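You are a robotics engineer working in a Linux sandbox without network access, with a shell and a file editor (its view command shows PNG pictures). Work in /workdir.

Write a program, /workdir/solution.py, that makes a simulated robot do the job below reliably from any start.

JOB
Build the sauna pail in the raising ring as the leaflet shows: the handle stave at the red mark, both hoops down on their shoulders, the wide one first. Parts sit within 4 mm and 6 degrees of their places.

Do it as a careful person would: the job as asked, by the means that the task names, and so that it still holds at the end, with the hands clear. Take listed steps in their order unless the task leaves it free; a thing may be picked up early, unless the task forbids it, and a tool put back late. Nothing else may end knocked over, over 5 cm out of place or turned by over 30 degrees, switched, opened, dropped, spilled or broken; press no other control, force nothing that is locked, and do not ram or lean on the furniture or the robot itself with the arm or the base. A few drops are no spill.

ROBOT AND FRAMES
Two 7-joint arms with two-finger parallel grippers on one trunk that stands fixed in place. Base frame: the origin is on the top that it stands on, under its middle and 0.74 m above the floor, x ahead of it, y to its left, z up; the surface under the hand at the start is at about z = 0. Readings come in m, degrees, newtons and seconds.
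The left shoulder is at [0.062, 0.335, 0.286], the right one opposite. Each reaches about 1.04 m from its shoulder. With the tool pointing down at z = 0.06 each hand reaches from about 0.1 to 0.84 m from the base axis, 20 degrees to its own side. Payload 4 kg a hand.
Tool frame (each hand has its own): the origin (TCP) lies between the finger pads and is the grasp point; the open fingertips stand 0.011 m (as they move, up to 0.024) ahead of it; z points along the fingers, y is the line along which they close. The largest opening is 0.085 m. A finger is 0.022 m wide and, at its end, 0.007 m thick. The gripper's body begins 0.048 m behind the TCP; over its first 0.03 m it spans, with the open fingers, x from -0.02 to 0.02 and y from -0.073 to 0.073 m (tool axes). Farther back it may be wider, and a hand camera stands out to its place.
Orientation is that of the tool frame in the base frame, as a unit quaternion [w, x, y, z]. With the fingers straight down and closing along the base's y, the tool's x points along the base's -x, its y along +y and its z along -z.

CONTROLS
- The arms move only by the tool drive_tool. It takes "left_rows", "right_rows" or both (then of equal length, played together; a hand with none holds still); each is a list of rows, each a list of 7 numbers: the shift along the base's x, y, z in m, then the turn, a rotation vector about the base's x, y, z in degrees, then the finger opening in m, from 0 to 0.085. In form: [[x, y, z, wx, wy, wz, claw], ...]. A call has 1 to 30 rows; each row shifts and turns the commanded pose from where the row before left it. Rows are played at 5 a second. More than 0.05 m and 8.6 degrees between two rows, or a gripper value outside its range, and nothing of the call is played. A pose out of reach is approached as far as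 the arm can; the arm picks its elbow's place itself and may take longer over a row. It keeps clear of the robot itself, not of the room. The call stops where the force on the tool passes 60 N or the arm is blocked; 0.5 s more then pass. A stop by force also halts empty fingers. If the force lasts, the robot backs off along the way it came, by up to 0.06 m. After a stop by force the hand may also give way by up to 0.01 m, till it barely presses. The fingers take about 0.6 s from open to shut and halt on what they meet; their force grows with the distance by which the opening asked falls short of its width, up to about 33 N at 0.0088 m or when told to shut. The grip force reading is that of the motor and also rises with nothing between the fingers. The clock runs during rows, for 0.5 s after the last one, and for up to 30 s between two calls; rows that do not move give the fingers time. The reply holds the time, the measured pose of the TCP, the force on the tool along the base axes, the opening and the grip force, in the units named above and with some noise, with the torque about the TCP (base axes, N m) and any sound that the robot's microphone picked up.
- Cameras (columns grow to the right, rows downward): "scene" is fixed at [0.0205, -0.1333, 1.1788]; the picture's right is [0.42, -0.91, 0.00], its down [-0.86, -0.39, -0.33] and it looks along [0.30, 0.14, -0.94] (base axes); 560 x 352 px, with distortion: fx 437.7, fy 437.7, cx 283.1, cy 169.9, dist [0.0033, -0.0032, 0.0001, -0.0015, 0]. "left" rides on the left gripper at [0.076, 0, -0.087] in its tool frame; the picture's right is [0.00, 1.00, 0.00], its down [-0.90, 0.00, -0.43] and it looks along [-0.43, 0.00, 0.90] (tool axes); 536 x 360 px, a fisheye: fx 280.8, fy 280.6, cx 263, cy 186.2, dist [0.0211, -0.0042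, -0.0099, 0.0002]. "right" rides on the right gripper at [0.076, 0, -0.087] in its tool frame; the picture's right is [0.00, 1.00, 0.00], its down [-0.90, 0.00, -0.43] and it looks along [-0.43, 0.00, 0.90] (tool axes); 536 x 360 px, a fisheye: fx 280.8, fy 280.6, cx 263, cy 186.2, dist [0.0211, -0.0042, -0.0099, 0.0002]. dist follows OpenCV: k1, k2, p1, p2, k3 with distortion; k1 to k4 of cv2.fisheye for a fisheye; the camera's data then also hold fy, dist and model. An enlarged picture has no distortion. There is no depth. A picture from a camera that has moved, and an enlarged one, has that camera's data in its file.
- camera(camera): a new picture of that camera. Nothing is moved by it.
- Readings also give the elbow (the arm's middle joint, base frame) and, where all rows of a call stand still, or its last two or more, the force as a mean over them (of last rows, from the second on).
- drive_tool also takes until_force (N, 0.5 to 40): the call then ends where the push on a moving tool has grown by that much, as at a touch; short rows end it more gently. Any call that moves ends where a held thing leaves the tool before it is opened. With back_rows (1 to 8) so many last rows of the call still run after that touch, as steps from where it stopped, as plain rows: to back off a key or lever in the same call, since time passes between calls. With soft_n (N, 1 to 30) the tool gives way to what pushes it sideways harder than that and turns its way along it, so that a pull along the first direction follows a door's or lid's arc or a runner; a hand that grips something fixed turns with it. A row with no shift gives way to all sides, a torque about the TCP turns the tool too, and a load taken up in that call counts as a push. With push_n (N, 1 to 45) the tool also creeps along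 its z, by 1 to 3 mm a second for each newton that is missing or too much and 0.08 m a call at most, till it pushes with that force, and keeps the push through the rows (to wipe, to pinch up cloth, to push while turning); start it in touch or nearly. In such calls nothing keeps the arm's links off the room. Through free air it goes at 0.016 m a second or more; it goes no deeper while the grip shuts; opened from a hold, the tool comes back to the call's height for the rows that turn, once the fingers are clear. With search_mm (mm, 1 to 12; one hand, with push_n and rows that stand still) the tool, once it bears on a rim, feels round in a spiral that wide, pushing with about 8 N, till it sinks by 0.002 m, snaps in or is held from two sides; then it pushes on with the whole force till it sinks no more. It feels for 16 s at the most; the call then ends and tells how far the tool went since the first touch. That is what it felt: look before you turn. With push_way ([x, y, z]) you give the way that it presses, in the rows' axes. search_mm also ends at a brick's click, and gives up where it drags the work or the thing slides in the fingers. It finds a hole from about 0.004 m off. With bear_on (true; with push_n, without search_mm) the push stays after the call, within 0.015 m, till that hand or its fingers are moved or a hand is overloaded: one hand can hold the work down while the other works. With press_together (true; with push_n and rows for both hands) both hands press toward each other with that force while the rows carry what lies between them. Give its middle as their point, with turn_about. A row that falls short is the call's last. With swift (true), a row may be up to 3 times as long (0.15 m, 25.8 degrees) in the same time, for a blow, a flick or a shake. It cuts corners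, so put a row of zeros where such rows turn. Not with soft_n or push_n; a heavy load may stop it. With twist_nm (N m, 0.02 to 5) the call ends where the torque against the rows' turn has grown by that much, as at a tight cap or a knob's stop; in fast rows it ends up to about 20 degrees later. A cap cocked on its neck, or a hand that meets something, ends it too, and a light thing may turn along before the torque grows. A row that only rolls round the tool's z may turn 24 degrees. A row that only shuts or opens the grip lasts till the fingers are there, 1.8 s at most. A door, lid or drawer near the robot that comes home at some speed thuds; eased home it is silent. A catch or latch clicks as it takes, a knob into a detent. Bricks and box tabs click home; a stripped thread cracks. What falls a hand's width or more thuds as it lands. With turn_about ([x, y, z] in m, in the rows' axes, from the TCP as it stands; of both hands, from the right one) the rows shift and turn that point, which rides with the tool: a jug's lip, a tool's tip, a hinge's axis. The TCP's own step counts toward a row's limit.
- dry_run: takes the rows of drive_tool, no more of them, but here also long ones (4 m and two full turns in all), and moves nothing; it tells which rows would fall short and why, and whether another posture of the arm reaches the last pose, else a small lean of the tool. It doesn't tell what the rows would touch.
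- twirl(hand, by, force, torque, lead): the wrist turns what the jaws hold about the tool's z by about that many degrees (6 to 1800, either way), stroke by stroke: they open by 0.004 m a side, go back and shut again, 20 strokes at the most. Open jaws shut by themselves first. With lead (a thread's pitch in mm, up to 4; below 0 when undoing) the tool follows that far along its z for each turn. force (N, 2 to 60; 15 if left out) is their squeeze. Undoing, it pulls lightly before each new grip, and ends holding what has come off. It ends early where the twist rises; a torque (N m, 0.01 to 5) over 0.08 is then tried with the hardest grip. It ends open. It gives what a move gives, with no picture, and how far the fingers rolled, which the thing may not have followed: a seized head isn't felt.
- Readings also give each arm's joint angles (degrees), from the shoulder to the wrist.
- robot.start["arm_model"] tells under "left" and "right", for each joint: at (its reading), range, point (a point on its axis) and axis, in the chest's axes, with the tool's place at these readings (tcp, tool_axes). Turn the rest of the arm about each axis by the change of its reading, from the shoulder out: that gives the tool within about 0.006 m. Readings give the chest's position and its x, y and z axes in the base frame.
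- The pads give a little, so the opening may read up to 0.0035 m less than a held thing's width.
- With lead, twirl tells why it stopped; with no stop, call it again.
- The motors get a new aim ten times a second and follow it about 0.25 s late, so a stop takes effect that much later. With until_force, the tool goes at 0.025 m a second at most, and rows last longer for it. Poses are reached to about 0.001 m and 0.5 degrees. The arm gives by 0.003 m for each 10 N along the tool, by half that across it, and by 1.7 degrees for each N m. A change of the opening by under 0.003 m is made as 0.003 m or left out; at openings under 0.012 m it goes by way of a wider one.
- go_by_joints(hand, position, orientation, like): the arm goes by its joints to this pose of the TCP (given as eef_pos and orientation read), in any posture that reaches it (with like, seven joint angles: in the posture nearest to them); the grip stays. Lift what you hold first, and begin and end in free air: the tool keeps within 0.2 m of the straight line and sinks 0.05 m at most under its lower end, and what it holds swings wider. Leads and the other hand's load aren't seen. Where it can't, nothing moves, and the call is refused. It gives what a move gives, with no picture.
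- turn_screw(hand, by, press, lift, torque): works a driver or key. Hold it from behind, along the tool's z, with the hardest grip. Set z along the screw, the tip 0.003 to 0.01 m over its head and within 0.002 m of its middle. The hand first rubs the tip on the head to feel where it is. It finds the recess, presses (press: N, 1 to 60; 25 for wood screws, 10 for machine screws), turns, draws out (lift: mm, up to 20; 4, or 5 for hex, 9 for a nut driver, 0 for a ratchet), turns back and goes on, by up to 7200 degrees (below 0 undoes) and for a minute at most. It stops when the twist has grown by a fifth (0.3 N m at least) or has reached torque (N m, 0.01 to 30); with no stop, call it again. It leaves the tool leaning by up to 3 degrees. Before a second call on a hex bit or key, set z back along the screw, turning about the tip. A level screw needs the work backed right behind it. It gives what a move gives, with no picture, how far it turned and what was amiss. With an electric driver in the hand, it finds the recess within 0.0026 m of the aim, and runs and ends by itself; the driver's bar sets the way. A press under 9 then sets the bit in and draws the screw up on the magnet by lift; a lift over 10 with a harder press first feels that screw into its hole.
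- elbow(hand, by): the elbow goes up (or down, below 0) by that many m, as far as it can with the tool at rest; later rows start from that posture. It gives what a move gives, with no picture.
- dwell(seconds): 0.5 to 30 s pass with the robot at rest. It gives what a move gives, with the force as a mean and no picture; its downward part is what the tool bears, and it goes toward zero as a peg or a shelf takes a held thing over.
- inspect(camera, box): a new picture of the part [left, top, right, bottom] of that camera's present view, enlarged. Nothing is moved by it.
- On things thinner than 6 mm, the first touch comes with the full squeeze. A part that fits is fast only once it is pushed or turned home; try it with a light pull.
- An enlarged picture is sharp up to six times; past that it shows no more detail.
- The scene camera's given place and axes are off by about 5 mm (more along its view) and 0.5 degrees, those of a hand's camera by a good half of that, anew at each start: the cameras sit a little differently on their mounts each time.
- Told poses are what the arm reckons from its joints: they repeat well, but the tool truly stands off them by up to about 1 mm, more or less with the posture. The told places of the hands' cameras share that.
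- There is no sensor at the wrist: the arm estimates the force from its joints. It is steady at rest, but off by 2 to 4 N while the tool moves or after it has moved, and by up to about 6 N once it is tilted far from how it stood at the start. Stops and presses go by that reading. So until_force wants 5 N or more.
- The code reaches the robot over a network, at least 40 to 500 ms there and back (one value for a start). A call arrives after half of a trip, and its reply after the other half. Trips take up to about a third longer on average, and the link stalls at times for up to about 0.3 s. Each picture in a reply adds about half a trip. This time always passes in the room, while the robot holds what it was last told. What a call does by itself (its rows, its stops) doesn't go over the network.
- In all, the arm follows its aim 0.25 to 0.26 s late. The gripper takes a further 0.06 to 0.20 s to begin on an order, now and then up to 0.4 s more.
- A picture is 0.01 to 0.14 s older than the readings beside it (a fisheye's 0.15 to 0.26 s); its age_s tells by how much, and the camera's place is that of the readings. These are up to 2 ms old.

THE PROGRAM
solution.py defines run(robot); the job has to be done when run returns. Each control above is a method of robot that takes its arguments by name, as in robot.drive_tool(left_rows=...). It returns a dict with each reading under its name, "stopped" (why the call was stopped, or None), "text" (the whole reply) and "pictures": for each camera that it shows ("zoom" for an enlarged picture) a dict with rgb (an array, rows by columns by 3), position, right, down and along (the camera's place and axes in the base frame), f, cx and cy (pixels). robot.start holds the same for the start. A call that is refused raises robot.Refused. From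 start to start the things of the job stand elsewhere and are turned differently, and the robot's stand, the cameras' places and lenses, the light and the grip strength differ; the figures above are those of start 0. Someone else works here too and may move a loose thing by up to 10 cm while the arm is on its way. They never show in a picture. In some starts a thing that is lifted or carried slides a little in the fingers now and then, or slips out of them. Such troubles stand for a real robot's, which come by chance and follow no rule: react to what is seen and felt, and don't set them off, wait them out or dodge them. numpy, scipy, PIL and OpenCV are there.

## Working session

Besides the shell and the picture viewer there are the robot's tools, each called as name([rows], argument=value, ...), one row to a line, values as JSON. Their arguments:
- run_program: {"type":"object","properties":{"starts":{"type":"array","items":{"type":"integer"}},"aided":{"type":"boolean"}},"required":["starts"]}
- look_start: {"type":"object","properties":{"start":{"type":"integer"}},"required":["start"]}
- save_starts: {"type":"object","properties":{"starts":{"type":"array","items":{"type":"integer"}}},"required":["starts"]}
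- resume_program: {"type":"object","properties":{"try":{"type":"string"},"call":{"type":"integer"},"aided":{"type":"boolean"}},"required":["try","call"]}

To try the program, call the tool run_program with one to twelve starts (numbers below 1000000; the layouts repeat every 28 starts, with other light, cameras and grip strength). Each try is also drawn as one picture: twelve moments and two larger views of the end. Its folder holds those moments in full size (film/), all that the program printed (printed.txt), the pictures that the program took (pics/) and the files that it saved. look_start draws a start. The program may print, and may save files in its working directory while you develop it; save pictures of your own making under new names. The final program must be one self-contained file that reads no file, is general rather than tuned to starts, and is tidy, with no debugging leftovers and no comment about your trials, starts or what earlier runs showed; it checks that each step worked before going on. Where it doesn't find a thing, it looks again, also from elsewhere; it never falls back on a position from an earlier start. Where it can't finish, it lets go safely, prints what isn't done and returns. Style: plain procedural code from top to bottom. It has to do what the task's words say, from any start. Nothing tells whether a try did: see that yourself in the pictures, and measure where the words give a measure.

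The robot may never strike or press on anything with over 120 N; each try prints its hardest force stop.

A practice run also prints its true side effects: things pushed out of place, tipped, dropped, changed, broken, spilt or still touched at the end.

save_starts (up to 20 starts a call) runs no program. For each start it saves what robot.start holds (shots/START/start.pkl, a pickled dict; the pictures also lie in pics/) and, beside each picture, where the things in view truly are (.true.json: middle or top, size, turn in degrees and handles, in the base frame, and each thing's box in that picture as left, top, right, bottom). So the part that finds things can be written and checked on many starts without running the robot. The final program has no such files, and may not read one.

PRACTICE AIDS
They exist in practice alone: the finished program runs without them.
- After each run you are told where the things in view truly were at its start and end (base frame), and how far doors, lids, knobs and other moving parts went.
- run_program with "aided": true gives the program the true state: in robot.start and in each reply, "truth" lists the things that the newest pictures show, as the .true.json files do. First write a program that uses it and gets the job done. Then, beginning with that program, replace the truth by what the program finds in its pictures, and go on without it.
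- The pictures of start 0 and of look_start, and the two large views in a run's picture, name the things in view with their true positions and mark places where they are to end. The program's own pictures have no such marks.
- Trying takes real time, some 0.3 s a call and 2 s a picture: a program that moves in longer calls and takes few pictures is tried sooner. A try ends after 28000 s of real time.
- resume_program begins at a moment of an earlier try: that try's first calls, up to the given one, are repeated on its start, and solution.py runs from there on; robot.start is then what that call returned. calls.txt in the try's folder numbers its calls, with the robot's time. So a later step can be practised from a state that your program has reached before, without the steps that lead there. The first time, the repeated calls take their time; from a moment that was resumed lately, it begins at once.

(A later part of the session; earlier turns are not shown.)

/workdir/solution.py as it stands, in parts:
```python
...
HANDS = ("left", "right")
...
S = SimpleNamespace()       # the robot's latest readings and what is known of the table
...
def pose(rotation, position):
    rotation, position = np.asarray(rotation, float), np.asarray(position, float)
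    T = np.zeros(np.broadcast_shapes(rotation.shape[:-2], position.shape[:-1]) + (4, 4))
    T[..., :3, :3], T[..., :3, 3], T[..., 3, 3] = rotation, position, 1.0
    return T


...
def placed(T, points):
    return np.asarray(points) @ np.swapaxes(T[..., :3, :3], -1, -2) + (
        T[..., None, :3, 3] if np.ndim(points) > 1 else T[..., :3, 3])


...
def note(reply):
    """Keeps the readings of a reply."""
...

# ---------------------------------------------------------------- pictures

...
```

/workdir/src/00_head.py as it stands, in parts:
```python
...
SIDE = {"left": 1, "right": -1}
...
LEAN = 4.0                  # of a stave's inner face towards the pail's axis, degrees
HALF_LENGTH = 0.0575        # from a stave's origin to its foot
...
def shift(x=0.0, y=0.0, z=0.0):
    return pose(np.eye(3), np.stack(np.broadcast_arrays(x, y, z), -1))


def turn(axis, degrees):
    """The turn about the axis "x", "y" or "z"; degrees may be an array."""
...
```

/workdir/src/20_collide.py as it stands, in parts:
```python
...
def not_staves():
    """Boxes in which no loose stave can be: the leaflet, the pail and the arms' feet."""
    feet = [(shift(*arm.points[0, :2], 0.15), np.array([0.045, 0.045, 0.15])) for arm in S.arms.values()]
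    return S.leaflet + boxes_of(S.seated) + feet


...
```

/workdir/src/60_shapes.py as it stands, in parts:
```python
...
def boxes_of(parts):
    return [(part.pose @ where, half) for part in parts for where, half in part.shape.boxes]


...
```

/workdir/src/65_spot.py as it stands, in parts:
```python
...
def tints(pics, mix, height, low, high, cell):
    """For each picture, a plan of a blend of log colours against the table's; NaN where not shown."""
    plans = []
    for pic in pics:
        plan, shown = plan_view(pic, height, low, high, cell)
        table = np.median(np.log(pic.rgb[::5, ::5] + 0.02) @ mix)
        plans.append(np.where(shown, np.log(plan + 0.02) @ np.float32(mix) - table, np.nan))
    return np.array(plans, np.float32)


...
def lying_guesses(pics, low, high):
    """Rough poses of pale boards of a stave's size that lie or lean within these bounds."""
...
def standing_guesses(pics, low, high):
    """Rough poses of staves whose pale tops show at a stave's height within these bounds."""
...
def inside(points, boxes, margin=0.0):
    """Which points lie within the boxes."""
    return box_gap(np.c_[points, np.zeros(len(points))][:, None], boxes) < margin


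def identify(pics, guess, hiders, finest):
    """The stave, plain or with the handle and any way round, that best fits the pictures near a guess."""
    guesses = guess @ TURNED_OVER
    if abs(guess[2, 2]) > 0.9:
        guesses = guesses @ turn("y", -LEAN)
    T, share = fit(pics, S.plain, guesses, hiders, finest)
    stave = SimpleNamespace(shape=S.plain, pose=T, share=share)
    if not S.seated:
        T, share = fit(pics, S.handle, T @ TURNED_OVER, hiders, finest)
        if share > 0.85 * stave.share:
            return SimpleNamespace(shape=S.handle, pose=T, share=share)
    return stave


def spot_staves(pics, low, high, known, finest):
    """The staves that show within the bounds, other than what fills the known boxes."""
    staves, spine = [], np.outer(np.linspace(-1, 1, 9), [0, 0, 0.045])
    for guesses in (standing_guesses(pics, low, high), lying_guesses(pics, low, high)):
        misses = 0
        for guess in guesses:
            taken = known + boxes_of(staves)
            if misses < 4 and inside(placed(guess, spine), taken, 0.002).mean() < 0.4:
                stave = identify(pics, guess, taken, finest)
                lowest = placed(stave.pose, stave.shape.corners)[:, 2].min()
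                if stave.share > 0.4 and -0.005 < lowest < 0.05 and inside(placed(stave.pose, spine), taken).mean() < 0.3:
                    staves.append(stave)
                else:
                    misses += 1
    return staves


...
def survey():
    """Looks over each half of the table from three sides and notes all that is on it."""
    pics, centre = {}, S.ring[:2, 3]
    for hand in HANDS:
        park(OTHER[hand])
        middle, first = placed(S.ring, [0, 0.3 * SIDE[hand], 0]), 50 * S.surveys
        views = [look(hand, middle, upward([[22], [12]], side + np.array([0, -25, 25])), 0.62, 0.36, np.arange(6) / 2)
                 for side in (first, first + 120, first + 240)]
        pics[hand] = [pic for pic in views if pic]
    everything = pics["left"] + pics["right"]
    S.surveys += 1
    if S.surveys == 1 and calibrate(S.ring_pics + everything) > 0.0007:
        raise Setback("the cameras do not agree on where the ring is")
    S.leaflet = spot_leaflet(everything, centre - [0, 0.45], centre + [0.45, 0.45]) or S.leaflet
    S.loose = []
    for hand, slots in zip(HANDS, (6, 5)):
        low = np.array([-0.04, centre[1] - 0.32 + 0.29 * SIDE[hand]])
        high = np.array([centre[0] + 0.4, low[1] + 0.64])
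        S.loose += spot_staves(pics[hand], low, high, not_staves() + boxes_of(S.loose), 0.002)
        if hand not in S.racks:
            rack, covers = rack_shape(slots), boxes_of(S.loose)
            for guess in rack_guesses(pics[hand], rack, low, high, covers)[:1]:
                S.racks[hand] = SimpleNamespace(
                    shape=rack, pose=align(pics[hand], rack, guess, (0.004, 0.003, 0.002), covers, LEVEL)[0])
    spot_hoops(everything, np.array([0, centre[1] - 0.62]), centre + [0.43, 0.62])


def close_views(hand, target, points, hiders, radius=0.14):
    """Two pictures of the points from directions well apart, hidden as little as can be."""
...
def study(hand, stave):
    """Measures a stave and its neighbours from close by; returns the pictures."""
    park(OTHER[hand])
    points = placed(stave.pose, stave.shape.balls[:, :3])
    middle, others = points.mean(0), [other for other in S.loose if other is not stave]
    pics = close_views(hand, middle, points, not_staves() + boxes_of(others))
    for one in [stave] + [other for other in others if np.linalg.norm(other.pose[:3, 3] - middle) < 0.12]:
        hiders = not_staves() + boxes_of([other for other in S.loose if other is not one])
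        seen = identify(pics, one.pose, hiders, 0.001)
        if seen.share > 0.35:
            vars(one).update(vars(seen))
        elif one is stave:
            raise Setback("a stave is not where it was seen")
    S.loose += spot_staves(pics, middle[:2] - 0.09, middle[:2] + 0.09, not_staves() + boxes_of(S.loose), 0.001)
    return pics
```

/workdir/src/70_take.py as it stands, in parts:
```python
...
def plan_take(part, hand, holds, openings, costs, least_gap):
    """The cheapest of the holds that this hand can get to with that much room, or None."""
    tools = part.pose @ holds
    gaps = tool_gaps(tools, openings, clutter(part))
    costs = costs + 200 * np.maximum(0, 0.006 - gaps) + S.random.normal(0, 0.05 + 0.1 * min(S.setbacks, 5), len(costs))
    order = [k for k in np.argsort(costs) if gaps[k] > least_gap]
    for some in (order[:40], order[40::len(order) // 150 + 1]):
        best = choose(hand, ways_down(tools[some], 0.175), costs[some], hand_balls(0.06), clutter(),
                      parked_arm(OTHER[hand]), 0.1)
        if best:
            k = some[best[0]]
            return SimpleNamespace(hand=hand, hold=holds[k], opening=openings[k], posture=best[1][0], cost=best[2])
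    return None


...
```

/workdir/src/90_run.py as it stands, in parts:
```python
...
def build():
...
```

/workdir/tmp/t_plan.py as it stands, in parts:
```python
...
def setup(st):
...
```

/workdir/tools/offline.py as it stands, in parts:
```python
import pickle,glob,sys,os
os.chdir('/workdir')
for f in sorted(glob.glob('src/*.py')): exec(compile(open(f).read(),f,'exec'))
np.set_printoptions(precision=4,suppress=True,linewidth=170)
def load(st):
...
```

```bash
cd /workdir && cat > tools/dev.py <<'EOF'


# ================================================================ development wrapper
import pickle, os, traceback, copy
D = SimpleNamespace(calls=[], n=0, depth=0, out=None, truth={}, offline=False, start=None)
RESUME = None
np.set_printoptions(precision=4, suppress=True, linewidth=200)

def log(*a):
    line = "[%4d %6.1f] " % (D.n, getattr(S, "reply", {}).get("clock", 0)) + "  " * D.depth + " ".join(str(x) for x in a)
    D.out.write(line + "\n"); D.out.flush()

def slim(reply):
    r = dict(reply)
    if r.get("pictures"):
        r["pictures"] = {k: {a: b for a, b in v.items() if a != "rgb"} for k, v in r["pictures"].items()}
    return r

class Spy:
    def __init__(self, robot, start):
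        self.robot, self.start, self.Refused = robot, start, robot.Refused
    def __getattr__(self, name):
        def call(**kw):
            try:
                reply = getattr(self.robot, name)(**kw)
            except self.Refused as e:
                D.calls.append((name, kw, str(e))); log("REFUSED", name, e); raise
            D.n += 1
            D.calls.append((name, kw, slim(reply)))
            if reply.get("truth"): D.truth = reply["truth"]
            if name == "drive_tool":
                for h in HANDS:
                    if h + "_rows" in kw:
                        s = np.array(kw[h + "_rows"])
                        log("drive", h[0], (s[:, :3].sum(0) * 1000).round(1), s[:, 3:6].sum(0).round(1), "claw", s[-1, 6], {k: v for k, v in kw.items() if "rows" not in k or k == "back_rows"} or "",
                            "F", reply[h + "_contact_force"], "w", reply[h + "_grip_width"], reply["stopped"] or "")
            elif reply.get("stopped"): log(name, "STOPPED", reply["stopped"])
            text = reply.get("text", "")
            for word in ("thud", "click", "crack", "sound", "heard"):
                if word in text: log("SOUND", [l for l in text.split("\n") if word in l]); break
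            return reply
        return call

def true_off(T, shape):
    if not D.truth: return ""
    c = placed(T, [0, 0, 0.036 if shape is S.handle else 0])
    t = min(D.truth, key=lambda t: np.linalg.norm(t["centre"] - c))
    return "truth %s %s tilt %s (mine %.0f)" % (t["name"], ((t["centre"] - c) * 1000).round(0), t.get("tilt"), np.degrees(np.arccos(T[2, 2])))

def brief(x):
    if isinstance(x, SimpleNamespace):
        if hasattr(x, "rgb"): return "pic"
        if hasattr(x, "shape") and getattr(x, "pose", None) is not None:
            return "<%s %s z%.2f>" % ("handle" if x.shape is S.handle else "stave" if x.shape is S.plain else "part", x.pose[:3, 3].round(3), x.pose[2, 2])
        if hasattr(x, "hold"): return "<plan %s open %.3f cost %.1f %s>" % (x.hand, x.opening, x.cost, "direct" if getattr(x, "direct", 0) else "")
        return "ns"
    if isinstance(x, (list, tuple)): return "[" + ",".join(brief(y) for y in x[:4]) + "]"
    if isinstance(x, np.ndarray): return "array" if x.size > 7 else str(x)
    if isinstance(x, (float, np.floating)): return "%.4f" % x
    return str(x)[:40]

def traced(name, after=None, quiet=False):
    inner = globals().get(name)
    if inner is None: return
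    def outer(*a, **k):
        if not quiet: log(name, *map(brief, a))
        D.depth += 1; t0 = time.process_time()
        try:
            r = inner(*a, **k)
        except Setback as e:
            if not getattr(e, "told", 0): e.told = 1; log("!!SETBACK in", name, e)
            raise
        finally:
            D.depth -= 1
        if after: log(name, "->", after(r, *a), "(%.1fs)" % (time.process_time() - t0))
        return r
    globals()[name] = outer

def checkpoint():
    if not D.offline:
        state = {k: v for k, v in vars(S).items() if k not in ("robot", "ring_pics")}
        pickle.dump((state, D.start), open("ck_%d.pkl" % D.n, "wb")); pickle.dump(D.calls, open("calls.pkl", "wb"))
    log("CHECKPOINT seated", len(S.seated), "hoops", S.hoops_on)

def world(*a):
    return "\n" + "\n".join("      %s %.2f %s" % (brief(p), getattr(p, "share", 0), true_off(p.pose, p.shape)) for p in S.loose + S.hoops[S.hoops_on:] + list(S.racks.values()) if p.pose is not None)

exec(open("/workdir/tools/traces.py").read()) if os.path.exists("/workdir/tools/traces.py") else print("no traces")
_run = run

def run(robot):
    D.out = open(os.devnull if D.offline else "log.txt", "w") if D.out is None else D.out
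    D.truth = robot.start.get("truth")
    try:
        if RESUME:
            state, D.start = pickle.load(open(RESUME, "rb")); vars(S).update(state)
            D.n = int(RESUME.split("_")[-1][:-4]); S.robot = Spy(robot, D.start); D.calls.append(("resume", RESUME, slim(robot.start)))
            note(robot.start); resumed()
        else:
            D.start = slim(robot.start); D.start["pictures"] = {k: dict(v, rgb=np.zeros(v["rgb"].shape[:2] + (0,))) for k, v in robot.start["pictures"].items()}
            D.calls.append(("start", None, D.start)); _run(Spy(robot, robot.start))
    except Exception:
        log(traceback.format_exc()); print(traceback.format_exc()[-600:])
        if D.offline: raise
    finally:
        if not D.offline: pickle.dump(D.calls, open("calls.pkl", "wb"))
    print("seated", len(S.seated), "hoops", S.hoops_on, "setbacks", S.setbacks, "clock", S.reply["clock"], "calls", D.n)
EOF
cat > tools/traces.py <<'EOF'
for _n in "take hand_over seat put_down free_hands watch let_go find_ring".split(): traced(_n)
traced("survey", world)
traced("calibrate", lambda r, *a: "%.2f mm %s" % (r * 1000, S.ring[:2, 3]))
traced("study", lambda r, hand, s: brief(s) + " %.2f " % s.share + true_off(s.pose, s.shape))
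traced("next_stave", lambda r: brief(r), True)
traced("plan_handover", lambda r, *a: r is not None, True)
traced("fit", lambda r, pics, shape, *a: "%.2f %s" % (r[1], true_off(r[0], shape)), True) if 0 else None
traced("check_grip", lambda r, hand, *a: "%.1f mm %.1f deg " % (r[0] * 1000, r[1]) + true_off(S.tool[hand] @ S.held[hand].grip, S.held[hand].shape))
traced("stands", lambda r, s, *a: "%s %s" % (r, true_off(s.pose, s.shape)))
traced("snap", lambda r, hand, *a: hand, True)
_add_stave = add_stave
def add_stave():
    checkpoint(); _add_stave()
def resumed():
    build()
EOF
cat > tools/mk.sh <<'EOF'
#!/bin/bash
# mk.sh [dev [resume-checkpoint]] : builds solution.py
cd /workdir
python3 - "$@" <<'PY'
import glob,sys
src="\n\n\n".join(open(f).read().strip("\n") for f in sorted(glob.glob('src/*.py')))+"\n"
if len(sys.argv)>1:
    dev=open('tools/dev.py').read()
    line=[l for l in dev.split("\n") if l.startswith('exec(open("/workdir/tools/traces.py")')][0]
    dev=dev.replace(line,open('tools/traces.py').read())
    if len(sys.argv)>2: dev=dev.replace("RESUME = None","RESUME = %r"%("/workdir/"+sys.argv[2]))
    src+=dev
open('solution.py','w').write(src); compile(src,'s','exec'); print(len(src.split("\n")),"lines")
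PY
EOF
chmod +x tools/mk.sh
cat > tools/replay.py <<'EOF'
# exec this, then replay('runs/xxx', own=True/False)
import sys,os,pickle,glob,cv2,time as _time
os.chdir('/workdir')
class Done(BaseException): pass
class Replay:
    class Refused(Exception): pass
    def __init__(self,folder,skip=0):
        self.folder=folder; self.calls=pickle.load(open(folder+'/calls.pkl','rb')); self.start=self.calls[0][2]; self.k=1
        self.n=int(self.calls[0][1].split('_')[-1][:-4]) if self.calls[0][0]=='resume' else 0
        while self.n<skip:
            c=self.calls[self.k]; self.k+=1
            if not isinstance(c[2],str): self.n+=1; self.start=c[2] if c[0]!='inspect' else self.start
    def __getattr__(self,name):
        def call(**kw):
            if self.k>=len(self.calls): raise Done('end of log')
            n,k,r=self.calls[self.k]; self.k+=1
            if n!=name: raise Done('diverged at %d: %s vs %s'%(self.n,name,n))
            if isinstance(r,str): raise self.Refused(r)
            self.n+=1
            if name in('inspect','camera'):
                r=dict(r,pictures={c:dict(v,rgb=cv2.imread('%s/pics/%03d_%s.png'%(self.folder,self.n+1,c))[...,::-1]) for c,v in r['pictures'].items()})
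            return r
        return call
def replay(folder,call=None,own=False):
    g=globals()
    if own: exec(compile(open(folder+'/solution.py').read(),folder+'/solution.py','exec'),g)
    else:
        for f in sorted(glob.glob('src/*.py'))+['tools/dev.py']: exec(compile(open(f).read(),f,'exec'),g)
    D.offline=True; D.out=sys.stdout; g['time']=SimpleNamespace(sleep=lambda s:None,process_time=_time.process_time,time=_time.time)
    R=Replay(folder,call or 0)
    g['RESUME']='%s/ck_%d.pkl'%(folder,call) if call else R.calls[0][1] if R.calls[0][0]=='resume' else None
    if 'patch' in g: patch()
    try: run(R)
    except Done as e: print('DONE',e)
EOF
cat > tmp/t_handle.py <<'EOF'
exec(open('tmp/t_plan.py').read().split("if __name__")[0])
for st in (0,12):
    P,truth=setup(st); C=np.array([t['centre'] for t in truth[:11]]); pics=P['survey']
    S.loose=[]; old=identify
    def identify(pics,guess,hiders,finest):
        s=old(pics,guess,hiders,finest); k=np.linalg.norm(C-guess[:3,3],axis=1)
        print('  guess',guess[:3,3].round(3),'z%.2f'%guess[2,2],'#%d %.3f'%(k.argmin(),k.min()),'->',s.shape is S.handle,s.pose[:3,3].round(3),'%.2f'%s.share); return s
    for hand,pp in (('left',pics[:3]),('right',pics[3:])):
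        low=np.array([-0.04,S.ring[1,3]-0.32+0.29*SIDE[hand]]); high=np.array([S.ring[0,3]+0.4,low[1]+0.64]); print(st,hand)
        S.loose+=spot_staves(pp,low,high,not_staves()+boxes_of(S.loose),0.002)
    print([k for k in range(11) if min(np.linalg.norm(placed(s.pose,[0,0,0.036*(s.shape is S.handle)])-C[k]) for s in S.loose)>0.01],C)
    identify=old
EOF
OMP_NUM_THREADS=1 python3 tmp/t_handle.py
```

```text
0 left
  guess [0.338 0.246 0.061] z1.00 #2 0.007 -> False [0.336 0.25  0.064] 0.62
  guess [0.336 0.292 0.061] z1.00 #1 0.006 -> False [0.337 0.296 0.065] 0.60
  guess [0.34  0.2   0.061] z1.00 #3 0.008 -> False [0.336 0.204 0.064] 0.57
  guess [ 0.536 -0.03   0.061] z1.00 #5 0.166 -> True [ 0.534 -0.031  0.071] 0.16
  guess [0.402 0.128 0.061] z1.00 #4 0.075 -> True [0.398 0.13  0.076] 0.28
  guess [0.552 0.134 0.061] z1.00 #4 0.113 -> True [0.553 0.138 0.064] 0.19
  guess [0.536 0.098 0.061] z1.00 #4 0.103 -> True [0.54  0.095 0.066] 0.14
  guess [0.422 0.075 0.006] z0.00 #5 0.002 -> False [0.421 0.076 0.006] 0.69
  guess [0.455 0.126 0.006] z0.00 #4 0.002 -> False [0.454 0.125 0.011] 0.51
  guess [0.212 0.393 0.006] z0.00 #0 0.038 -> True [0.209 0.392 0.004] 0.54
  guess [0.209 0.399 0.032] z0.47 #0 0.052 -> True [0.209 0.396 0.014] 0.35
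  guess [0.449 0.132 0.032] z0.47 #4 0.026 -> False [0.453 0.129 0.02 ] 0.27
  guess [0.614 0.492 0.006] z0.00 #1 0.346 -> True [0.62  0.498 0.   ] 0.23
0 right
  guess [ 0.536 -0.088  0.061] z1.00 #6 0.177 -> True [ 0.537 -0.087  0.056] 0.14
  guess [ 0.334 -0.296  0.061] z1.00 #7 0.007 -> False [ 0.336 -0.301  0.064] 0.60
  guess [ 0.378 -0.458  0.061] z1.00 #10 0.070 -> True [ 0.372 -0.454  0.082] 0.15
  guess [ 0.56  -0.25   0.061] z1.00 #6 0.144 -> True [ 0.565 -0.255  0.059] 0.27
  guess [ 0.072 -0.094  0.061] z1.00 #7 0.335 -> True [ 0.063 -0.085  0.058] 0.17
  guess [ 0.431 -0.22   0.006] z0.00 #6 0.002 -> False [ 0.431 -0.219  0.007] 0.53
  guess [ 0.38  -0.502  0.006] z0.00 #10 0.001 -> False [ 0.381 -0.503  0.006] 0.66
  guess [ 0.428 -0.382  0.016] z0.00 #9 0.003 -> False [ 0.428 -0.384  0.018] 0.76
  guess [ 0.422 -0.391  0.032] z0.47 #9 0.016 -> False [ 0.428 -0.384  0.018] 0.75
  guess [ 0.425 -0.349  0.006] z0.00 #8 0.002 -> False [ 0.423 -0.349  0.011] 0.52
  guess [ 0.419 -0.37   0.039] z0.60 #9 0.025 -> True [ 0.427 -0.378  0.022] 0.25
  guess [ 0.425 -0.211  0.032] z0.47 #6 0.027 -> True [ 0.431 -0.226 -0.005] 0.24
  guess [ 0.416 -0.409  0.039] z0.60 #9 0.035 -> False [ 0.416 -0.423  0.036] 0.31
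[0] [[ 0.209  0.355  0.005]
 [ 0.335  0.296  0.066]
 [ 0.335  0.25   0.066]
 [ 0.335  0.204  0.066]
 [ 0.453  0.126  0.007]
 [ 0.42   0.076  0.007]
 [ 0.43  -0.219  0.007]
 [ 0.335 -0.301  0.066]
 [ 0.423 -0.349  0.007]
 [ 0.427 -0.383  0.019]
 [ 0.38  -0.502  0.007]]
12 left
  guess [0.336 0.354 0.061] z1.00 #4 0.006 -> False [0.335 0.358 0.064] 0.49
  guess [0.488 0.282 0.061] z1.00 #5 0.057 -> False [0.488 0.284 0.064] 0.22
  guess [0.174 0.356 0.061] z1.00 #2 0.094 -> True [0.171 0.359 0.065] 0.18
  guess [0.552 0.2   0.061] z1.00 #5 0.127 -> True [0.556 0.206 0.061] 0.18
  guess [0.488 0.152 0.061] z1.00 #5 0.142 -> False [0.488 0.154 0.069] 0.10
  guess [0.47  0.281 0.006] z0.00 #5 0.002 -> False [0.472 0.282 0.007] 0.68
  guess [0.164 0.431 0.006] z0.00 #2 0.001 -> False [0.165 0.433 0.006] 0.64
  guess [0.362 0.569 0.024] z0.33 #1 0.006 -> False [0.361 0.569 0.03 ] 0.60
  guess [0.209 0.287 0.006] z0.00 #3 0.002 -> False [0.208 0.287 0.006] 0.66
  guess [0.35  0.65  0.006] z0.00 #0 0.039 -> True [0.352 0.649 0.007] 0.66
  guess [0.458 0.278 0.032] z0.47 #5 0.028 -> False [0.458 0.28  0.035] 0.27
  guess [0.203 0.287 0.032] z0.47 #3 0.027 -> True [ 0.212  0.286 -0.003] 0.24
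  guess [0.473 0.287 0.032] z0.47 #5 0.026 -> False [0.474 0.285 0.024] 0.27
  guess [0.341 0.638 0.024] z0.33 #0 0.050 -> True [0.351 0.636 0.022] 0.26
12 right
  guess [0.554 0.042 0.061] z1.00 #5 0.259 -> True [0.556 0.047 0.061] 0.19
  guess [ 0.56  -0.002  0.061] z1.00 #6 0.295 -> True [ 0.562 -0.002  0.061] 0.19
  guess [0.55  0.062 0.061] z1.00 #5 0.240 -> True [0.552 0.062 0.066] 0.19
  guess [0.486 0.158 0.061] z1.00 #5 0.136 -> True [0.484 0.156 0.066] 0.09
  guess [ 0.119 -0.125  0.006] z0.00 #8 0.002 -> False [ 0.118 -0.125  0.006] 0.62
  guess [ 0.2   -0.299  0.006] z0.00 #10 0.001 -> False [ 0.201 -0.298  0.006] 0.70
  guess [ 0.269 -0.008  0.006] z0.00 #6 0.002 -> False [ 0.271 -0.006  0.006] 0.68
  guess [ 0.281 -0.134  0.024] z0.33 #7 0.002 -> False [ 0.283 -0.134  0.024] 0.79
  guess [ 0.287 -0.014  0.032] z0.47 #6 0.031 -> True [ 0.277 -0.012  0.022] 0.27
  guess [ 0.119 -0.113  0.032] z0.47 #8 0.028 -> False [ 0.12  -0.116  0.025] 0.26
  guess [ 0.209 -0.296  0.032] z0.47 #10 0.028 -> False [ 0.201 -0.298  0.006] 0.64
  guess [ 0.284 -0.134  0.031] z0.17 #7 0.006 -> False [ 0.282 -0.134  0.024] 0.71
[9] [[ 0.387  0.638  0.005]
 [ 0.361  0.568  0.03 ]
 [ 0.165  0.432  0.006]
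 [ 0.208  0.286  0.006]
 [ 0.335  0.358  0.066]
 [ 0.471  0.282  0.007]
 [ 0.27  -0.007  0.007]
 [ 0.282 -0.135  0.025]
 [ 0.117 -0.124  0.007]
 [ 0.335 -0.193  0.066]
 [ 0.2   -0.298  0.006]]
```

```bash
cd /workdir && python3 - <<'EOF'
import re
def sub(f,a,b,n=1):
    s=open(f).read(); assert s.count(a)>=1,(f,a); open(f,'w').write(s.replace(a,b))
f='src/65_spot.py'
sub(f,'''    if abs(guess[2, 2]) > 0.9:
        guesses = guesses @ turn("y", -LEAN)
''','''    if abs(guess[2, 2]) > 0.9:
        guesses = guesses[:2 if finest > 0.001 else 4] @ turn("y", -LEAN)
''')
sub(f,'''def spot_staves(pics, low, high, known, finest):
    """The staves that show within the bounds, other than what fills the known boxes."""
    staves, spine = [], np.outer(np.linspace(-1, 1, 9), [0, 0, 0.045])
    for guesses in (standing_guesses(pics, low, high), lying_guesses(pics, low, high)):
        misses = 0
        for guess in guesses:
            taken = known + boxes_of(staves)
            if misses < 4 and inside(placed(guess, spine), taken, 0.002).mean() < 0.4:
                stave = identify(pics, guess, taken, finest)
                lowest = placed(stave.pose, stave.shape.corners)[:, 2].min()
                if stave.share > 0.4 and -0.005 < lowest < 0.05 and inside(placed(stave.pose, spine), taken).mean() < 0.3:
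                    staves.append(stave)
                else:
                    misses += 1
    return staves
''','''def confirm(pics, guesses, finest, misses=4):
    """Notes the staves that show at the guesses, until so many guesses have failed."""
    spine = np.outer(np.linspace(-1, 1, 9), [0, 0, 0.045])
    for guess in guesses:
        taken = not_staves() + boxes_of(S.loose)
        if misses and inside(placed(guess, spine), taken, 0.002).mean() < 0.4:
            stave = identify(pics, guess, taken, finest)
            lowest = placed(stave.pose, stave.shape.corners)[:, 2].min()
            if stave.share > 0.4 and -0.01 < lowest < 0.05 and inside(placed(stave.pose, spine), taken).mean() < 0.3:
                S.loose.append(stave)
            else:
                misses -= 1


def spot_staves(pics, low, high, finest):
    """Notes the staves that show within the bounds and were not known."""
    confirm(pics, standing_guesses(pics, low, high), finest)
    confirm(pics, lying_guesses(pics, low, high), finest)
''')
sub(f,"        S.loose += spot_staves(pics[hand], low, high, not_staves() + boxes_of(S.loose), 0.002)\n","        spot_staves(pics[hand], low, high, 0.002)\n")
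sub(f,'''covers, LEVEL)[0])
    spot_hoops''','''covers, LEVEL)[0])
        if hand in S.racks:
            places = shift(0, 0.046 * (np.arange(slots) - (slots - 1) / 2), 0.008 + HALF_LENGTH)
            confirm(pics[hand], S.racks[hand].pose @ places @ turn("z", 90), 0.002, slots)
    spot_hoops''')
sub(f,"    S.loose += spot_staves(pics, middle[:2] - 0.09, middle[:2] + 0.09, not_staves() + boxes_of(S.loose), 0.001)\n","    spot_staves(pics, middle[:2] - 0.09, middle[:2] + 0.09, 0.001)\n")
sub('src/70_take.py',"cost=best[2])","cost=best[2] - 4 * SIDE[hand] * part.pose[1, 3])")
EOF
rm data/*.world; (OMP_NUM_THREADS=1 python3 tmp/t_plan.py 0 > tmp/p0.txt 2>&1 & OMP_NUM_THREADS=1 python3 tmp/t_plan.py 1 > tmp/p1.txt 2>&1; wait); cat tmp/p0.txt tmp/p1.txt | cut -c1-90 | grep -v " OK "; tools/mk.sh dev
```

```text
0 11 [array([0.002, 0.   ]), array([ 0.001, -0.001])]
   no stave can be taken as they lie [array([ 0.43, -0.38,  0.02]), array([ 0.42, -0.35,  
2 11 [array([0., 0.]), array([-0.001, -0.001])]
   slot 4 #7 r s=-0.016 tilt 16 gap 3.8 cost 3.1 NO HANDOVER 1.1+2.1s
   slot 5 #1 l s=-0.010 tilt 7 gap 9.5 cost -1.0 NO HANDOVER 1.5+2.1s
   slot 9 #8 r s=-0.018 tilt 10 gap 8.2 cost 1.1 NO HANDOVER 1.4+2.0s
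5 11 [array([0.001, 0.   ]), array([-0.001,  0.   ])]
   slot 1 #5 r s=-0.019 tilt 1 gap 10.8 cost 1.2 NO HANDOVER 1.7+0.2s
   slot 8 #3 l s=-0.020 tilt 28 gap 20.0 cost 1.2 NO HANDOVER 1.5+0.4s
   no stave can be taken as they lie [array([ 0.23, -0.43,  0.01])]
9 11 [array([ 0.001, -0.   ]), array([-0.002, -0.001])]
12 11 [array([-0.,  0.]), array([-0.,  0.])]
   slot 4 #3 l s=-0.006 tilt 31 gap 18.2 cost 3.4 NO HANDOVER 0.7+0.4s
   slot 7 #1 l s=-0.018 tilt 11 gap 15.6 cost -0.6 NO HANDOVER 1.3+2.3s
   slot 10 #7 r s=-0.020 tilt 29 gap 6.7 cost 1.3 NO HANDOVER 2.2+0.2s
1 11 [array([ 0., -0.]), array([-0.   , -0.002])]
   slot 4 #1 l s=-0.011 tilt 45 gap 18.4 cost -0.1 NO HANDOVER 2.3+0.3s
   slot 9 #4 l s=-0.025 tilt 26 gap 7.3 cost 3.1 NO HANDOVER 2.7+0.3s
4 11 [array([-0.001,  0.   ]), array([-0.002,  0.001])]
   slot 8 #2 l s=-0.002 tilt 16 gap 7.2 cost -0.3 NO HANDOVER 1.6+1.8s
7 11 [array([ 0.   , -0.001]), array([-0.002, -0.002])]
   slot 7 #2 l s=0.009 tilt 16 gap 7.2 cost 4.3 NO HANDOVER 0.2+2.0s
10 11 [array([-0.002, -0.001]), array([-0.001, -0.001])]
   slot 3 #3 l s=-0.027 tilt 16 gap 4.8 cost 2.1 ASIDE 1.6+0.0s
   slot 3 #4 l s=-0.042 tilt 27 gap 3.6 cost 2.5 NO HANDOVER 1.3+0.3s
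13 10 [array([-0.001, -0.001]), array([-0.002, -0.001])]
   slot 1 #2 l s=-0.012 tilt 42 gap 19.9 cost 0.0 NO HANDOVER 2.1+0.2s
   no stave can be taken as they lie [array([0.21, 0.32, 0.01])]
1684 lines
```

```bash
cd /workdir && python3 - <<'EOF'
s=open('tools/traces.py').read()
s=s.replace("    checkpoint(); _add_stave()","    checkpoint()\n    if len(S.seated) >= LIMIT: raise Enough()\n    _add_stave()")
s="LIMIT = 3\nclass Enough(BaseException): pass\n"+s
open('tools/traces.py','w').write(s)
s=open('tools/dev.py').read()
s=s.replace("    except Exception:\n        log(traceback","    except Enough:\n        pass\n    except Exception:\n        log(traceback")
open('tools/dev.py','w').write(s)
EOF
tools/mk.sh dev
```

```text
1690 lines
```

run_program(starts=[0,9], aided=true)

```text
start 0: the program ran to its end; ended at 909 s after 302 calls; force stops 0; side effects: none; picture: runs/008_start0/film.png
truly, at the start (base frame, m): handle stave middle [0.209, 0.355, 0.005], turned 124.0 degrees; pail stave middle [0.335, 0.296, 0.066], turned 90.0 degrees; pail stave middle [0.335, 0.25, 0.066], turned 90.0 degrees; pail stave middle [0.335, 0.204, 0.066], turned 90.0 degrees; pail stave middle [0.453, 0.126, 0.007], turned 80.0 degrees; pail stave middle [0.42, 0.076, 0.007], turned -11.0 degrees; pail stave middle [0.43, -0.219, 0.007], turned 34.0 degrees; pail stave middle [0.335, -0.301, 0.066], turned -90.0 degrees; pail stave middle [0.423, -0.349, 0.007], turned -12.0 degrees; pail stave middle [0.427, -0.383, 0.019], turned -143.0 degrees; pail stave middle [0.38, -0.502, 0.007], turned -66.0 degrees; wide hoop middle [0.516, 0.27, 0.011], turned 8.0 degrees; narrow hoop middle [0.563, -0.423, 0.007], turned 91.0 degrees; leaflet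 middle [0.649, -0.06, 0.133], turned -90.0 degrees
truly, at the end (base frame, m): handle stave middle [0.397, -0.06, 0.04], turned 0.0 degrees; pail stave middle [0.335, 0.296, 0.066], turned 90.0 degrees; pail stave middle [0.335, 0.25, 0.066], turned 90.0 degrees; pail stave middle [0.335, 0.204, 0.066], turned 90.0 degrees; pail stave middle [0.453, 0.126, 0.007], turned 80.0 degrees; pail stave middle [0.42, 0.076, 0.007], turned -11.0 degrees; pail stave middle [0.43, -0.219, 0.007], turned 34.0 degrees; pail stave middle [0.335, -0.301, 0.066], turned -90.0 degrees; pail stave middle [0.423, -0.349, 0.007], turned -12.0 degrees; pail stave middle [0.427, -0.383, 0.019], turned -143.0 degrees; pail stave middle [0.38, -0.502, 0.007], turned -66.0 degrees; wide hoop middle [0.516, 0.27, 0.011], turned 8.0 degrees; narrow hoop middle [0.563, -0.423, 0.007], turned 91.0 degrees
Setback: the right arm's move was refused: it found no way there; nothing moved
Setback: the stave does not go down into the groove
Setback: the stave does not go down into the groove
Setback: the stave does not go down into the groove
seated 0 hoops 0 setbacks 4 clock 908.5 calls 301

start 9: the program ran to its end; ended at 936 s after 315 calls; force stops 0; side effects: none; picture: runs/008_start9/film.png
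truly, at the start (base frame, m): handle stave middle [0.214, 0.315, 0.005], turned 112.0 degrees; pail stave middle [0.335, 0.296, 0.066], turned 90.0 degrees; pail stave middle [0.411, 0.327, 0.006], turned -107.0 degrees; pail stave middle [0.335, 0.204, 0.066], turned 90.0 degrees; pail stave middle [0.389, 0.182, 0.058], turned 143.0 degrees; pail stave middle [0.312, 0.069, 0.006], turned -3.0 degrees; pail stave middle [0.158, -0.133, 0.007], turned -93.0 degrees; pail stave middle [0.255, -0.281, 0.007], turned 62.0 degrees; pail stave middle [0.335, -0.347, 0.066], turned -90.0 degrees; pail stave middle [0.239, -0.367, 0.007], turned 17.0 degrees; pail stave middle [0.223, -0.506, 0.007], turned -132.0 degrees; wide hoop middle [0.536, 0.3, 0.011], turned 17.0 degrees; narrow hoop middle [0.496, -0.355, 0.007], turned -92.0 degrees; leaflet middle [0.566, -0.044, 0.133], turned -87.0 degrees
truly, at the end (base frame, m): handle stave middle [0.33, -0.193, 0.007], turned -2.0 degrees; pail stave middle [0.335, 0.296, 0.066], turned 90.0 degrees; pail stave middle [0.411, 0.327, 0.006], turned -107.0 degrees; pail stave middle [0.335, 0.204, 0.066], turned 90.0 degrees; pail stave middle [0.389, 0.182, 0.058], turned 143.0 degrees; pail stave middle [0.312, 0.069, 0.006], turned -3.0 degrees; pail stave middle [0.158, -0.133, 0.007], turned -93.0 degrees; pail stave middle [0.255, -0.281, 0.007], turned 62.0 degrees; pail stave middle [0.335, -0.347, 0.066], turned -90.0 degrees; pail stave middle [0.239, -0.367, 0.007], turned 17.0 degrees; pail stave middle [0.223, -0.506, 0.007], turned -132.0 degrees; wide hoop middle [0.536, 0.3, 0.011], turned 17.0 degrees; narrow hoop middle [0.496, -0.355, 0.007], turned -92.0 degrees
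Setback: the right arm's move was refused: it found no way there; nothing moved
Setback: the stave does not go down into the groove
Setback: the stave does not go down into the groove
Setback: the stave does not go down into the groove
seated 0 hoops 0 setbacks 4 clock 935.7 calls 314
```

```bash
cd /workdir; cut -c1-190 runs/008_start0/log.txt | head -150
```

```text
[   0    0.0] find_ring
[   3    5.9]   snap -> right (0.0s)
[   5   10.8]   snap -> right (0.0s)
[   7   16.1]   snap -> right (0.0s)
[  10   26.7]   snap -> right (0.0s)
[  13   38.2]   snap -> right (0.0s)
[  17   58.0]   snap -> left (0.0s)
[  19   64.7]   snap -> left (0.0s)
[  21   68.3]   snap -> left (0.0s)
[  23   74.8]   snap -> left (0.0s)
[  23   74.8]   calibrate [pic,pic,pic,pic]
[  23   74.8]   calibrate -> 0.22 mm [ 0.3206 -0.0595] (1.0s)
[  23   74.8] survey
[  25   81.6]   snap -> left (0.0s)
[  27   85.2]   snap -> left (0.0s)
[  29   89.8]   snap -> left (0.0s)
[  32  103.8]   snap -> right (0.0s)
[  34  107.0]   snap -> right (0.0s)
[  36  111.9]   snap -> right (0.0s)
[  36  111.9]   calibrate [pic,pic,pic,pic]
[  36  111.9]   calibrate -> 0.30 mm [ 0.3208 -0.0602] (1.6s)
[  36  111.9] survey -> 
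      <stave [0.336 0.296 0.065] z1.00> 0.58 truth pail stave [-1. -0.  1.] tilt 0 (mine 4)
      <stave [0.336 0.25  0.064] z1.00> 0.62 truth pail stave [-1. -0.  2.] tilt 0 (mine 3)
      <stave [0.336 0.204 0.064] z1.00> 0.59 truth pail stave [-1.  0.  2.] tilt 0 (mine 3)
      <stave [0.421 0.076 0.006] z-0.02> 0.67 truth pail stave [-1.  0.  1.] tilt 95 (mine 91)
      <stave [0.454 0.126 0.006] z-0.02> 0.54 truth pail stave [-1.  0.  1.] tilt 95 (mine 91)
      <handle [0.209 0.392 0.005] z-0.02> 0.56 truth handle stave [-1. -1.  1.] tilt 95 (mine 91)
      <stave [ 0.336 -0.301  0.064] z1.00> 0.60 truth pail stave [-1. -0.  2.] tilt 0 (mine 3)
      <stave [ 0.43  -0.219  0.007] z-0.00> 0.52 truth pail stave [-0.  0.  0.] tilt 95 (mine 90)
      <stave [ 0.38  -0.503  0.006] z-0.02> 0.67 truth pail stave [-0.  1.  1.] tilt 95 (mine 91)
      <stave [ 0.427 -0.384  0.018] z0.14> 0.77 truth pail stave [-0.  1.  1.] tilt 78 (mine 82)
      <stave [ 0.423 -0.349  0.01 ] z0.00> 0.54 truth pail stave [-0.  0. -3.] tilt 95 (mine 90)
      <part [0.517 0.27  0.011] z1.00> 0.00 truth wide hoop [-1. -0. -0.] tilt 0 (mine 0)
      <part [ 0.564 -0.424  0.007] z1.00> 0.00 truth narrow hoop [-1.  1.  0.] tilt 0 (mine 0)
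      <part [ 0.338  0.23  -0.   ] z1.00> 0.00 truth pail stave [-3. 20. 66.] tilt 0 (mine 0)
      <part [ 0.335 -0.351 -0.   ] z1.00> 0.00 truth pail stave [-0. 50. 66.] tilt 0 (mine 0) (22.0s)
[  36  111.9] CHECKPOINT seated 0 hoops 0
[  36  111.9] next_stave -> [<handle [0.209 0.392 0.005] z-0.02>,<plan right open 0.056 cost 4.8 >] (0.4s)
[  36  111.9] study right <handle [0.209 0.392 0.005] z-0.02>
[  39  140.4]   snap -> right (0.0s)
[  41  147.1]   snap -> right (0.0s)
[  41  147.1] study -> <handle [0.21  0.391 0.005] z-0.02> 0.84 truth handle stave [-3.  0.  0.] tilt 95 (mine 91) (4.4s)
[  41  147.1] take <handle [0.21  0.391 0.005] z-0.02> <plan right open 0.056 cost 4.2 > [pic,pic]
[  44  160.1]   drive r [0. 0. 0.] [0. 0. 0.] claw 0.056  F [0.1, -0.3, -0.8] w 0.0564 
[  45  161.7]   snap -> right (0.0s)
[  46  161.7]   drive r [  -0.3    0.3 -115.3] [0.2 0.2 0. ] claw 0.056 {'until_force': 15} F [0.2, 0.0, -0.4] w 0.0559 
[  47  167.9]   drive r [ -1.3   0.5 -34.8] [-0.1 -0.1  0. ] claw 0.056 {'until_force': 15} F [0.7, -2.5, -0.4] w 0.0559 
[  48  170.2]   drive r [0. 0. 0.] [0. 0. 0.] claw 0.0  F [0.5, -2.5, -0.4] w 0.0375 
[  49  171.7]   drive r [ 0.  0. 35.] [0. 0. 0.] claw 0.0 {'until_force': 25} F [-0.9, -1.5, -1.1] w 0.0375 
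[  50  174.1]   drive r [  0.    0.  116.7] [0. 0. 0.] claw 0.0  F [2.1, -0.8, -2.3] w 0.0375 
[  51  176.1] snap -> right (0.0s)
[  51  176.1] check_grip right [pic]
[  51  176.1] check_grip -> 1.2 mm 0.8 deg truth handle stave [-1. -1. -1.] tilt 95 (mine 91) (0.0s)
[  51  176.1] hand_over right
[  51  176.1]   plan_handover -> True (0.3s)
[  51  176.1]   REFUSED go_by_joints it found no way there; nothing moved
[  51  176.1]   !!SETBACK in hand_over the right arm's move was refused: it found no way there; nothing moved
[  51  176.1] free_hands
[  51  176.1]   put_down right
[  53  180.8]     drive r [  -0.6    0.1 -145.8] [ 0.1 -0.1 -0.2] claw 0.0 {'until_force': 7} F [1.2, -1.2, 0.2] w 0.0375 
[  54  187.5]     drive r [-0.   0.  -4.9] [ 0. -0. -0.] claw 0.0 {'until_force': 7} F [0.3, 0.1, -0.2] w 0.0375 
[  54  188.5]     let_go right 0.0555
[  55  188.5]       drive r [0. 0. 0.] [0. 0. 0.] claw 0.055499999999999994  F [0.2, 0.0, -0.5] w 0.0551 
[  56  190.1]       drive r [ 0.  -0.3 40. ] [0. 0. 0.] claw 0.055499999999999994 {'until_force': 20} F [1.9, -0.6, -0.3] w 0.0551 
[  57  192.4]     drive r [  0.    0.  104.2] [0. 0. 0.] claw 0.055499999999999994 {'until_force': 30} F [2.0, -1.8, -1.8] w 0.0551 
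[  57  197.4] survey
[  61  211.5]   snap -> left (0.0s)
[  63  216.1]   snap -> left (0.0s)
[  65  220.5]   snap -> left (0.0s)
[  68  234.6]   snap -> right (0.0s)
[  70  238.9]   snap -> right (0.0s)
[  72  243.5]   snap -> right (0.0s)
[  72  243.5] survey -> 
      <stave [0.336 0.249 0.064] z1.00> 0.54 truth pail stave [-1.  1.  2.] tilt 0 (mine 2)
      <stave [0.336 0.204 0.064] z1.00> 0.62 truth pail stave [-1. -0.  2.] tilt 0 (mine 3)
      <stave [0.336 0.296 0.065] z1.00> 0.60 truth pail stave [-1. -0.  1.] tilt 0 (mine 3)
      <stave [0.421 0.076 0.006] z-0.02> 0.63 truth pail stave [-1.  0.  1.] tilt 95 (mine 91)
      <stave [0.454 0.126 0.007] z-0.02> 0.65 truth pail stave [-1.  0. -0.] tilt 95 (mine 91)
      <handle [0.222 0.34  0.007] z-0.02> 0.66 truth handle stave [-2. -1. -1.] tilt 95 (mine 91)
      <stave [ 0.336 -0.302  0.065] z1.00> 0.55 truth pail stave [-1.  1.  1.] tilt 0 (mine 4)
      <stave [ 0.431 -0.22   0.006] z-0.03> 0.62 truth pail stave [-1.  1.  1.] tilt 95 (mine 92)
      <stave [ 0.38  -0.503  0.007] z-0.02> 0.59 truth pail stave [-0.  1. -0.] tilt 95 (mine 91)
      <stave [ 0.428 -0.384  0.018] z0.14> 0.77 truth pail stave [-1.  1.  1.] tilt 78 (mine 82)
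      <stave [ 0.423 -0.349  0.007] z-0.02> 0.64 truth pail stave [-0.  0.  0.] tilt 95 (mine 91)
      <part [0.517 0.27  0.011] z1.00> 0.00 truth wide hoop [-1. -0. -0.] tilt 0 (mine 0)
      <part [ 0.564 -0.424  0.007] z1.00> 0.00 truth narrow hoop [-1.  1.  0.] tilt 0 (mine 0)
      <part [ 0.338  0.23  -0.   ] z1.00> 0.00 truth pail stave [-3. 20. 66.] tilt 0 (mine 0)
      <part [ 0.335 -0.351 -0.   ] z1.00> 0.00 truth pail stave [-0. 50. 66.] tilt 0 (mine 0) (19.5s)
[  72  243.5] CHECKPOINT seated 0 hoops 0
[  72  243.5] next_stave -> [<handle [0.222 0.34  0.007] z-0.02>,<plan right open 0.056 cost 3.7 >] (0.7s)
[  72  243.5] study right <handle [0.222 0.34  0.007] z-0.02>
[  75  270.8]   snap -> right (0.0s)
[  77  275.2]   snap -> right (0.0s)
[  77  275.2] study -> <handle [0.223 0.339 0.006] z-0.02> 0.85 truth handle stave [-2. -0. -0.] tilt 95 (mine 91) (4.2s)
[  77  275.2] take <handle [0.223 0.339 0.006] z-0.02> <plan right open 0.056 cost 3.3 > [pic,pic]
[  80  286.2]   drive r [0. 0. 0.] [0. 0. 0.] claw 0.056  F [1.4, -0.8, -0.3] w 0.0551 
[  81  287.4]   snap -> right (0.0s)
[  82  287.4]   drive r [  -0.7    0.1 -115.1] [-0.1  0.2 -0.1] claw 0.056 {'until_force': 15} F [2.0, 0.4, -1.4] w 0.0551 
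[  83  293.6]   drive r [ -1.6   0.4 -35.1] [ 0.3 -0.2 -0.1] claw 0.056 {'until_force': 15} F [0.5, -0.5, 0.1] w 0.0551 
[  84  296.0]   drive r [0. 0. 0.] [0. 0. 0.] claw 0.0  F [0.4, -0.4, 0.2] w 0.0381 
[  85  297.6]   drive r [ 0.  0. 35.] [0. 0. 0.] claw 0.0 {'until_force': 25} F [-0.6, -2.1, -0.5] w 0.0381 
[  86  300.0]   drive r [  0.    0.  116.5] [0. 0. 0.] claw 0.0  F [0.7, -1.1, -0.2] w 0.0381 
[  87  302.1] snap -> right (0.0s)
[  87  302.1] check_grip right [pic]
[  87  302.1] check_grip -> 1.1 mm 1.0 deg truth handle stave [-2.  1.  0.] tilt 95 (mine 91) (0.0s)
[  87  302.1] hand_over right
[  87  302.1]   plan_handover -> True (0.3s)
[  90  312.5]   drive l [0. 0. 0.] [0. 0. 0.] claw 0.036  F [0.0, -0.3, -0.1] w 0.0365 
[  92  318.1]   snap -> left (0.0s)
[  93  318.1]   snap -> right (0.0s)
[  93  318.1]   check_grip right [pic,pic] True
[  93  318.1]   check_grip -> 2.2 mm 0.9 deg truth handle stave [ 0.  0. -3.] tilt 44 (mine 41) (0.1s)
[  94  318.1]   drive l [ -9.7 -25.  -25.8] [ 0.6 -0.7  0.2] claw 0.036 {'until_force': 15} F [5.5, 0.7, 1.9] w 0.0365 
[  95  322.0]   drive l [ -7.9 -25.2 -31. ] [-0.1 -0.1  0.2] claw 0.036 {'until_force': 10} F [3.5, 0.8, 0.3] w 0.0365 
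[  96  324.6]   drive l [0. 0. 0.] [0. 0. 0.] claw 0.0  F [3.5, 1.7, 1.2] w 0.0092 
[  96  326.1]   let_go right 0.0575 0.0700
[  97  326.1]     drive r [0. 0. 0.] [0. 0. 0.] claw 0.057499999999999996  F [2.9, 0.1, -0.1] w 0.0575 
[  98  327.7]     drive r [-57.9 -21.2  33.1] [0. 0. 0.] claw 0.057499999999999996 {'until_force': 20} F [1.2, -1.3, -0.1] w 0.0575 
[  98  331.5] seat left
[ 102  344.1]   watch left
[ 105  350.2]     snap -> right (0.0s)
[ 106  350.2]     snap -> left (0.0s)
[ 106  350.2]   check_grip left [pic,pic]
[ 106  350.2]   check_grip -> 1.7 mm 1.3 deg truth handle stave [2. 1. 0.] tilt 1 (mine 5) (0.1s)
[ 107  350.2]   drive l [ -14.     0.6 -105.2] [ 0.2  1.1 -0.6] claw 0.0 {'until_force': 10} F [1.9, 0.1, 0.8] w 0.0092 
[ 108  357.9]   drive l [-14.3  -0.2  -2.7] [-0.1  0.5 -0.2] claw 0.0 {'until_force': 10} F [1.5, 0.2, 1.9] w 0.0092 
[ 109  359.5]   drive l [ -0.6   1.1 -32.2] [-0.1 -0.6  0.2] claw 0.0 {'until_force': 10} F [0.4, 2.1, 2.3] w 0.0092 stopped in row 9 (left hand): the force on the tool changed by as much as
[ 110  362.4]   drive l [ 0.1  0.3 25.8] [0.2 0.2 0.2] claw 0.0 {'until_force': 25} F [1.4, -0.9, -1.0] w 0.0092 
[ 111  364.4]   drive l [14.6 -0.4  3.3] [-0.1  0.  -0.1] claw 0.0 {'until_force': 25} F [-1.2, 1.3, -0.8] w 0.0092 
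[ 112  365.9]   drive l [ 15.3  -0.5 106.6] [-0.2 -0.1 -0.2] claw 0.0 {'until_force': 25} F [1.8, -0.3, -0.9] w 0.0092 
[ 112  371.0]   watch left
[ 114  372.2]     snap -> right (0.0s)
[ 115  372.2]     snap -> left (0.0s)
[ 115  372.2]   check_grip left [pic,pic]
[ 115  372.2]   check_grip -> 1.3 mm 0.7 deg truth handle stave [2. 1. 1.] tilt 0 (mine 4) (0.1s)
[ 116  372.2]   drive l [ -16.    -1.  -104.8] [-0.4 -0.4 -0.3] claw 0.0 {'until_force': 10} F [0.4, 1.2, -1.4] w 0.0092 
[ 117  379.9]   drive l [-14.4  -0.4  -2.9] [ 0.5 -0.1  0.3] claw 0.0 {'until_force': 10} F [1.1, 2.7, -0.2] w 0.0092 
[ 118  381.5]   drive l [  0.9   0.5 -31.9] [-0.2  0.2 -0.3] claw 0.0 {'until_force': 10} F [0.0, -0.2, 8.3] w 0.0092 
[ 119  383.9]   drive l [-0.1 -0.5 26.7] [-0.2  0.   0. ] claw 0.0 {'until_force': 25} F [0.1, -0.3, -0.6] w 0.0092 
[ 120  385.8]   drive l [13.7 -0.4  7.7] [-0.1  0.1  0.2] claw 0.0 {'until_force': 25} F [0.2, 0.9, 0.9] w 0.0092 
[ 121  387.5]   drive l [ 16.7   0.2 107.6] [ 0.4 -0.2 -0.3] claw 0.0 {'until_force': 25} F [0.4, 1.3, 2.1] w 0.0092 
[ 121  392.7]   watch left
[ 122  392.7]     snap -> right (0.0s)
[ 123  392.7]     snap -> left (0.0s)
[ 123  392.7]   check_grip left [pic,pic]
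[ 123  392.7]   check_grip -> 0.7 mm 0.7 deg truth handle stave [ 1.  2. -0.] tilt 0 (mine 4) (0.1s)
[ 124  392.7]   drive l [ -17.3   -0.1 -107.7] [-0.4 -0.1  0.5] claw 0.0 {'until_force': 10} F [0.8, -0.4, -0.4] w 0.0092 
[ 125  400.6]   drive l [-14.7   0.4  -3.8] [-0.1 -0.1  0.5] claw 0.0 {'until_force': 10} F [0.2, 0.9, -0.6] w 0.0092 
[ 126  402.1]   drive l [  0.3  -0.  -32.1] [0.1 0.1 0.1] claw 0.0 {'until_force': 10} F [0.3, 2.5, 0.3] w 0.0092 stopped in row 9 (left hand): the force on the tool changed by as much as wa
```

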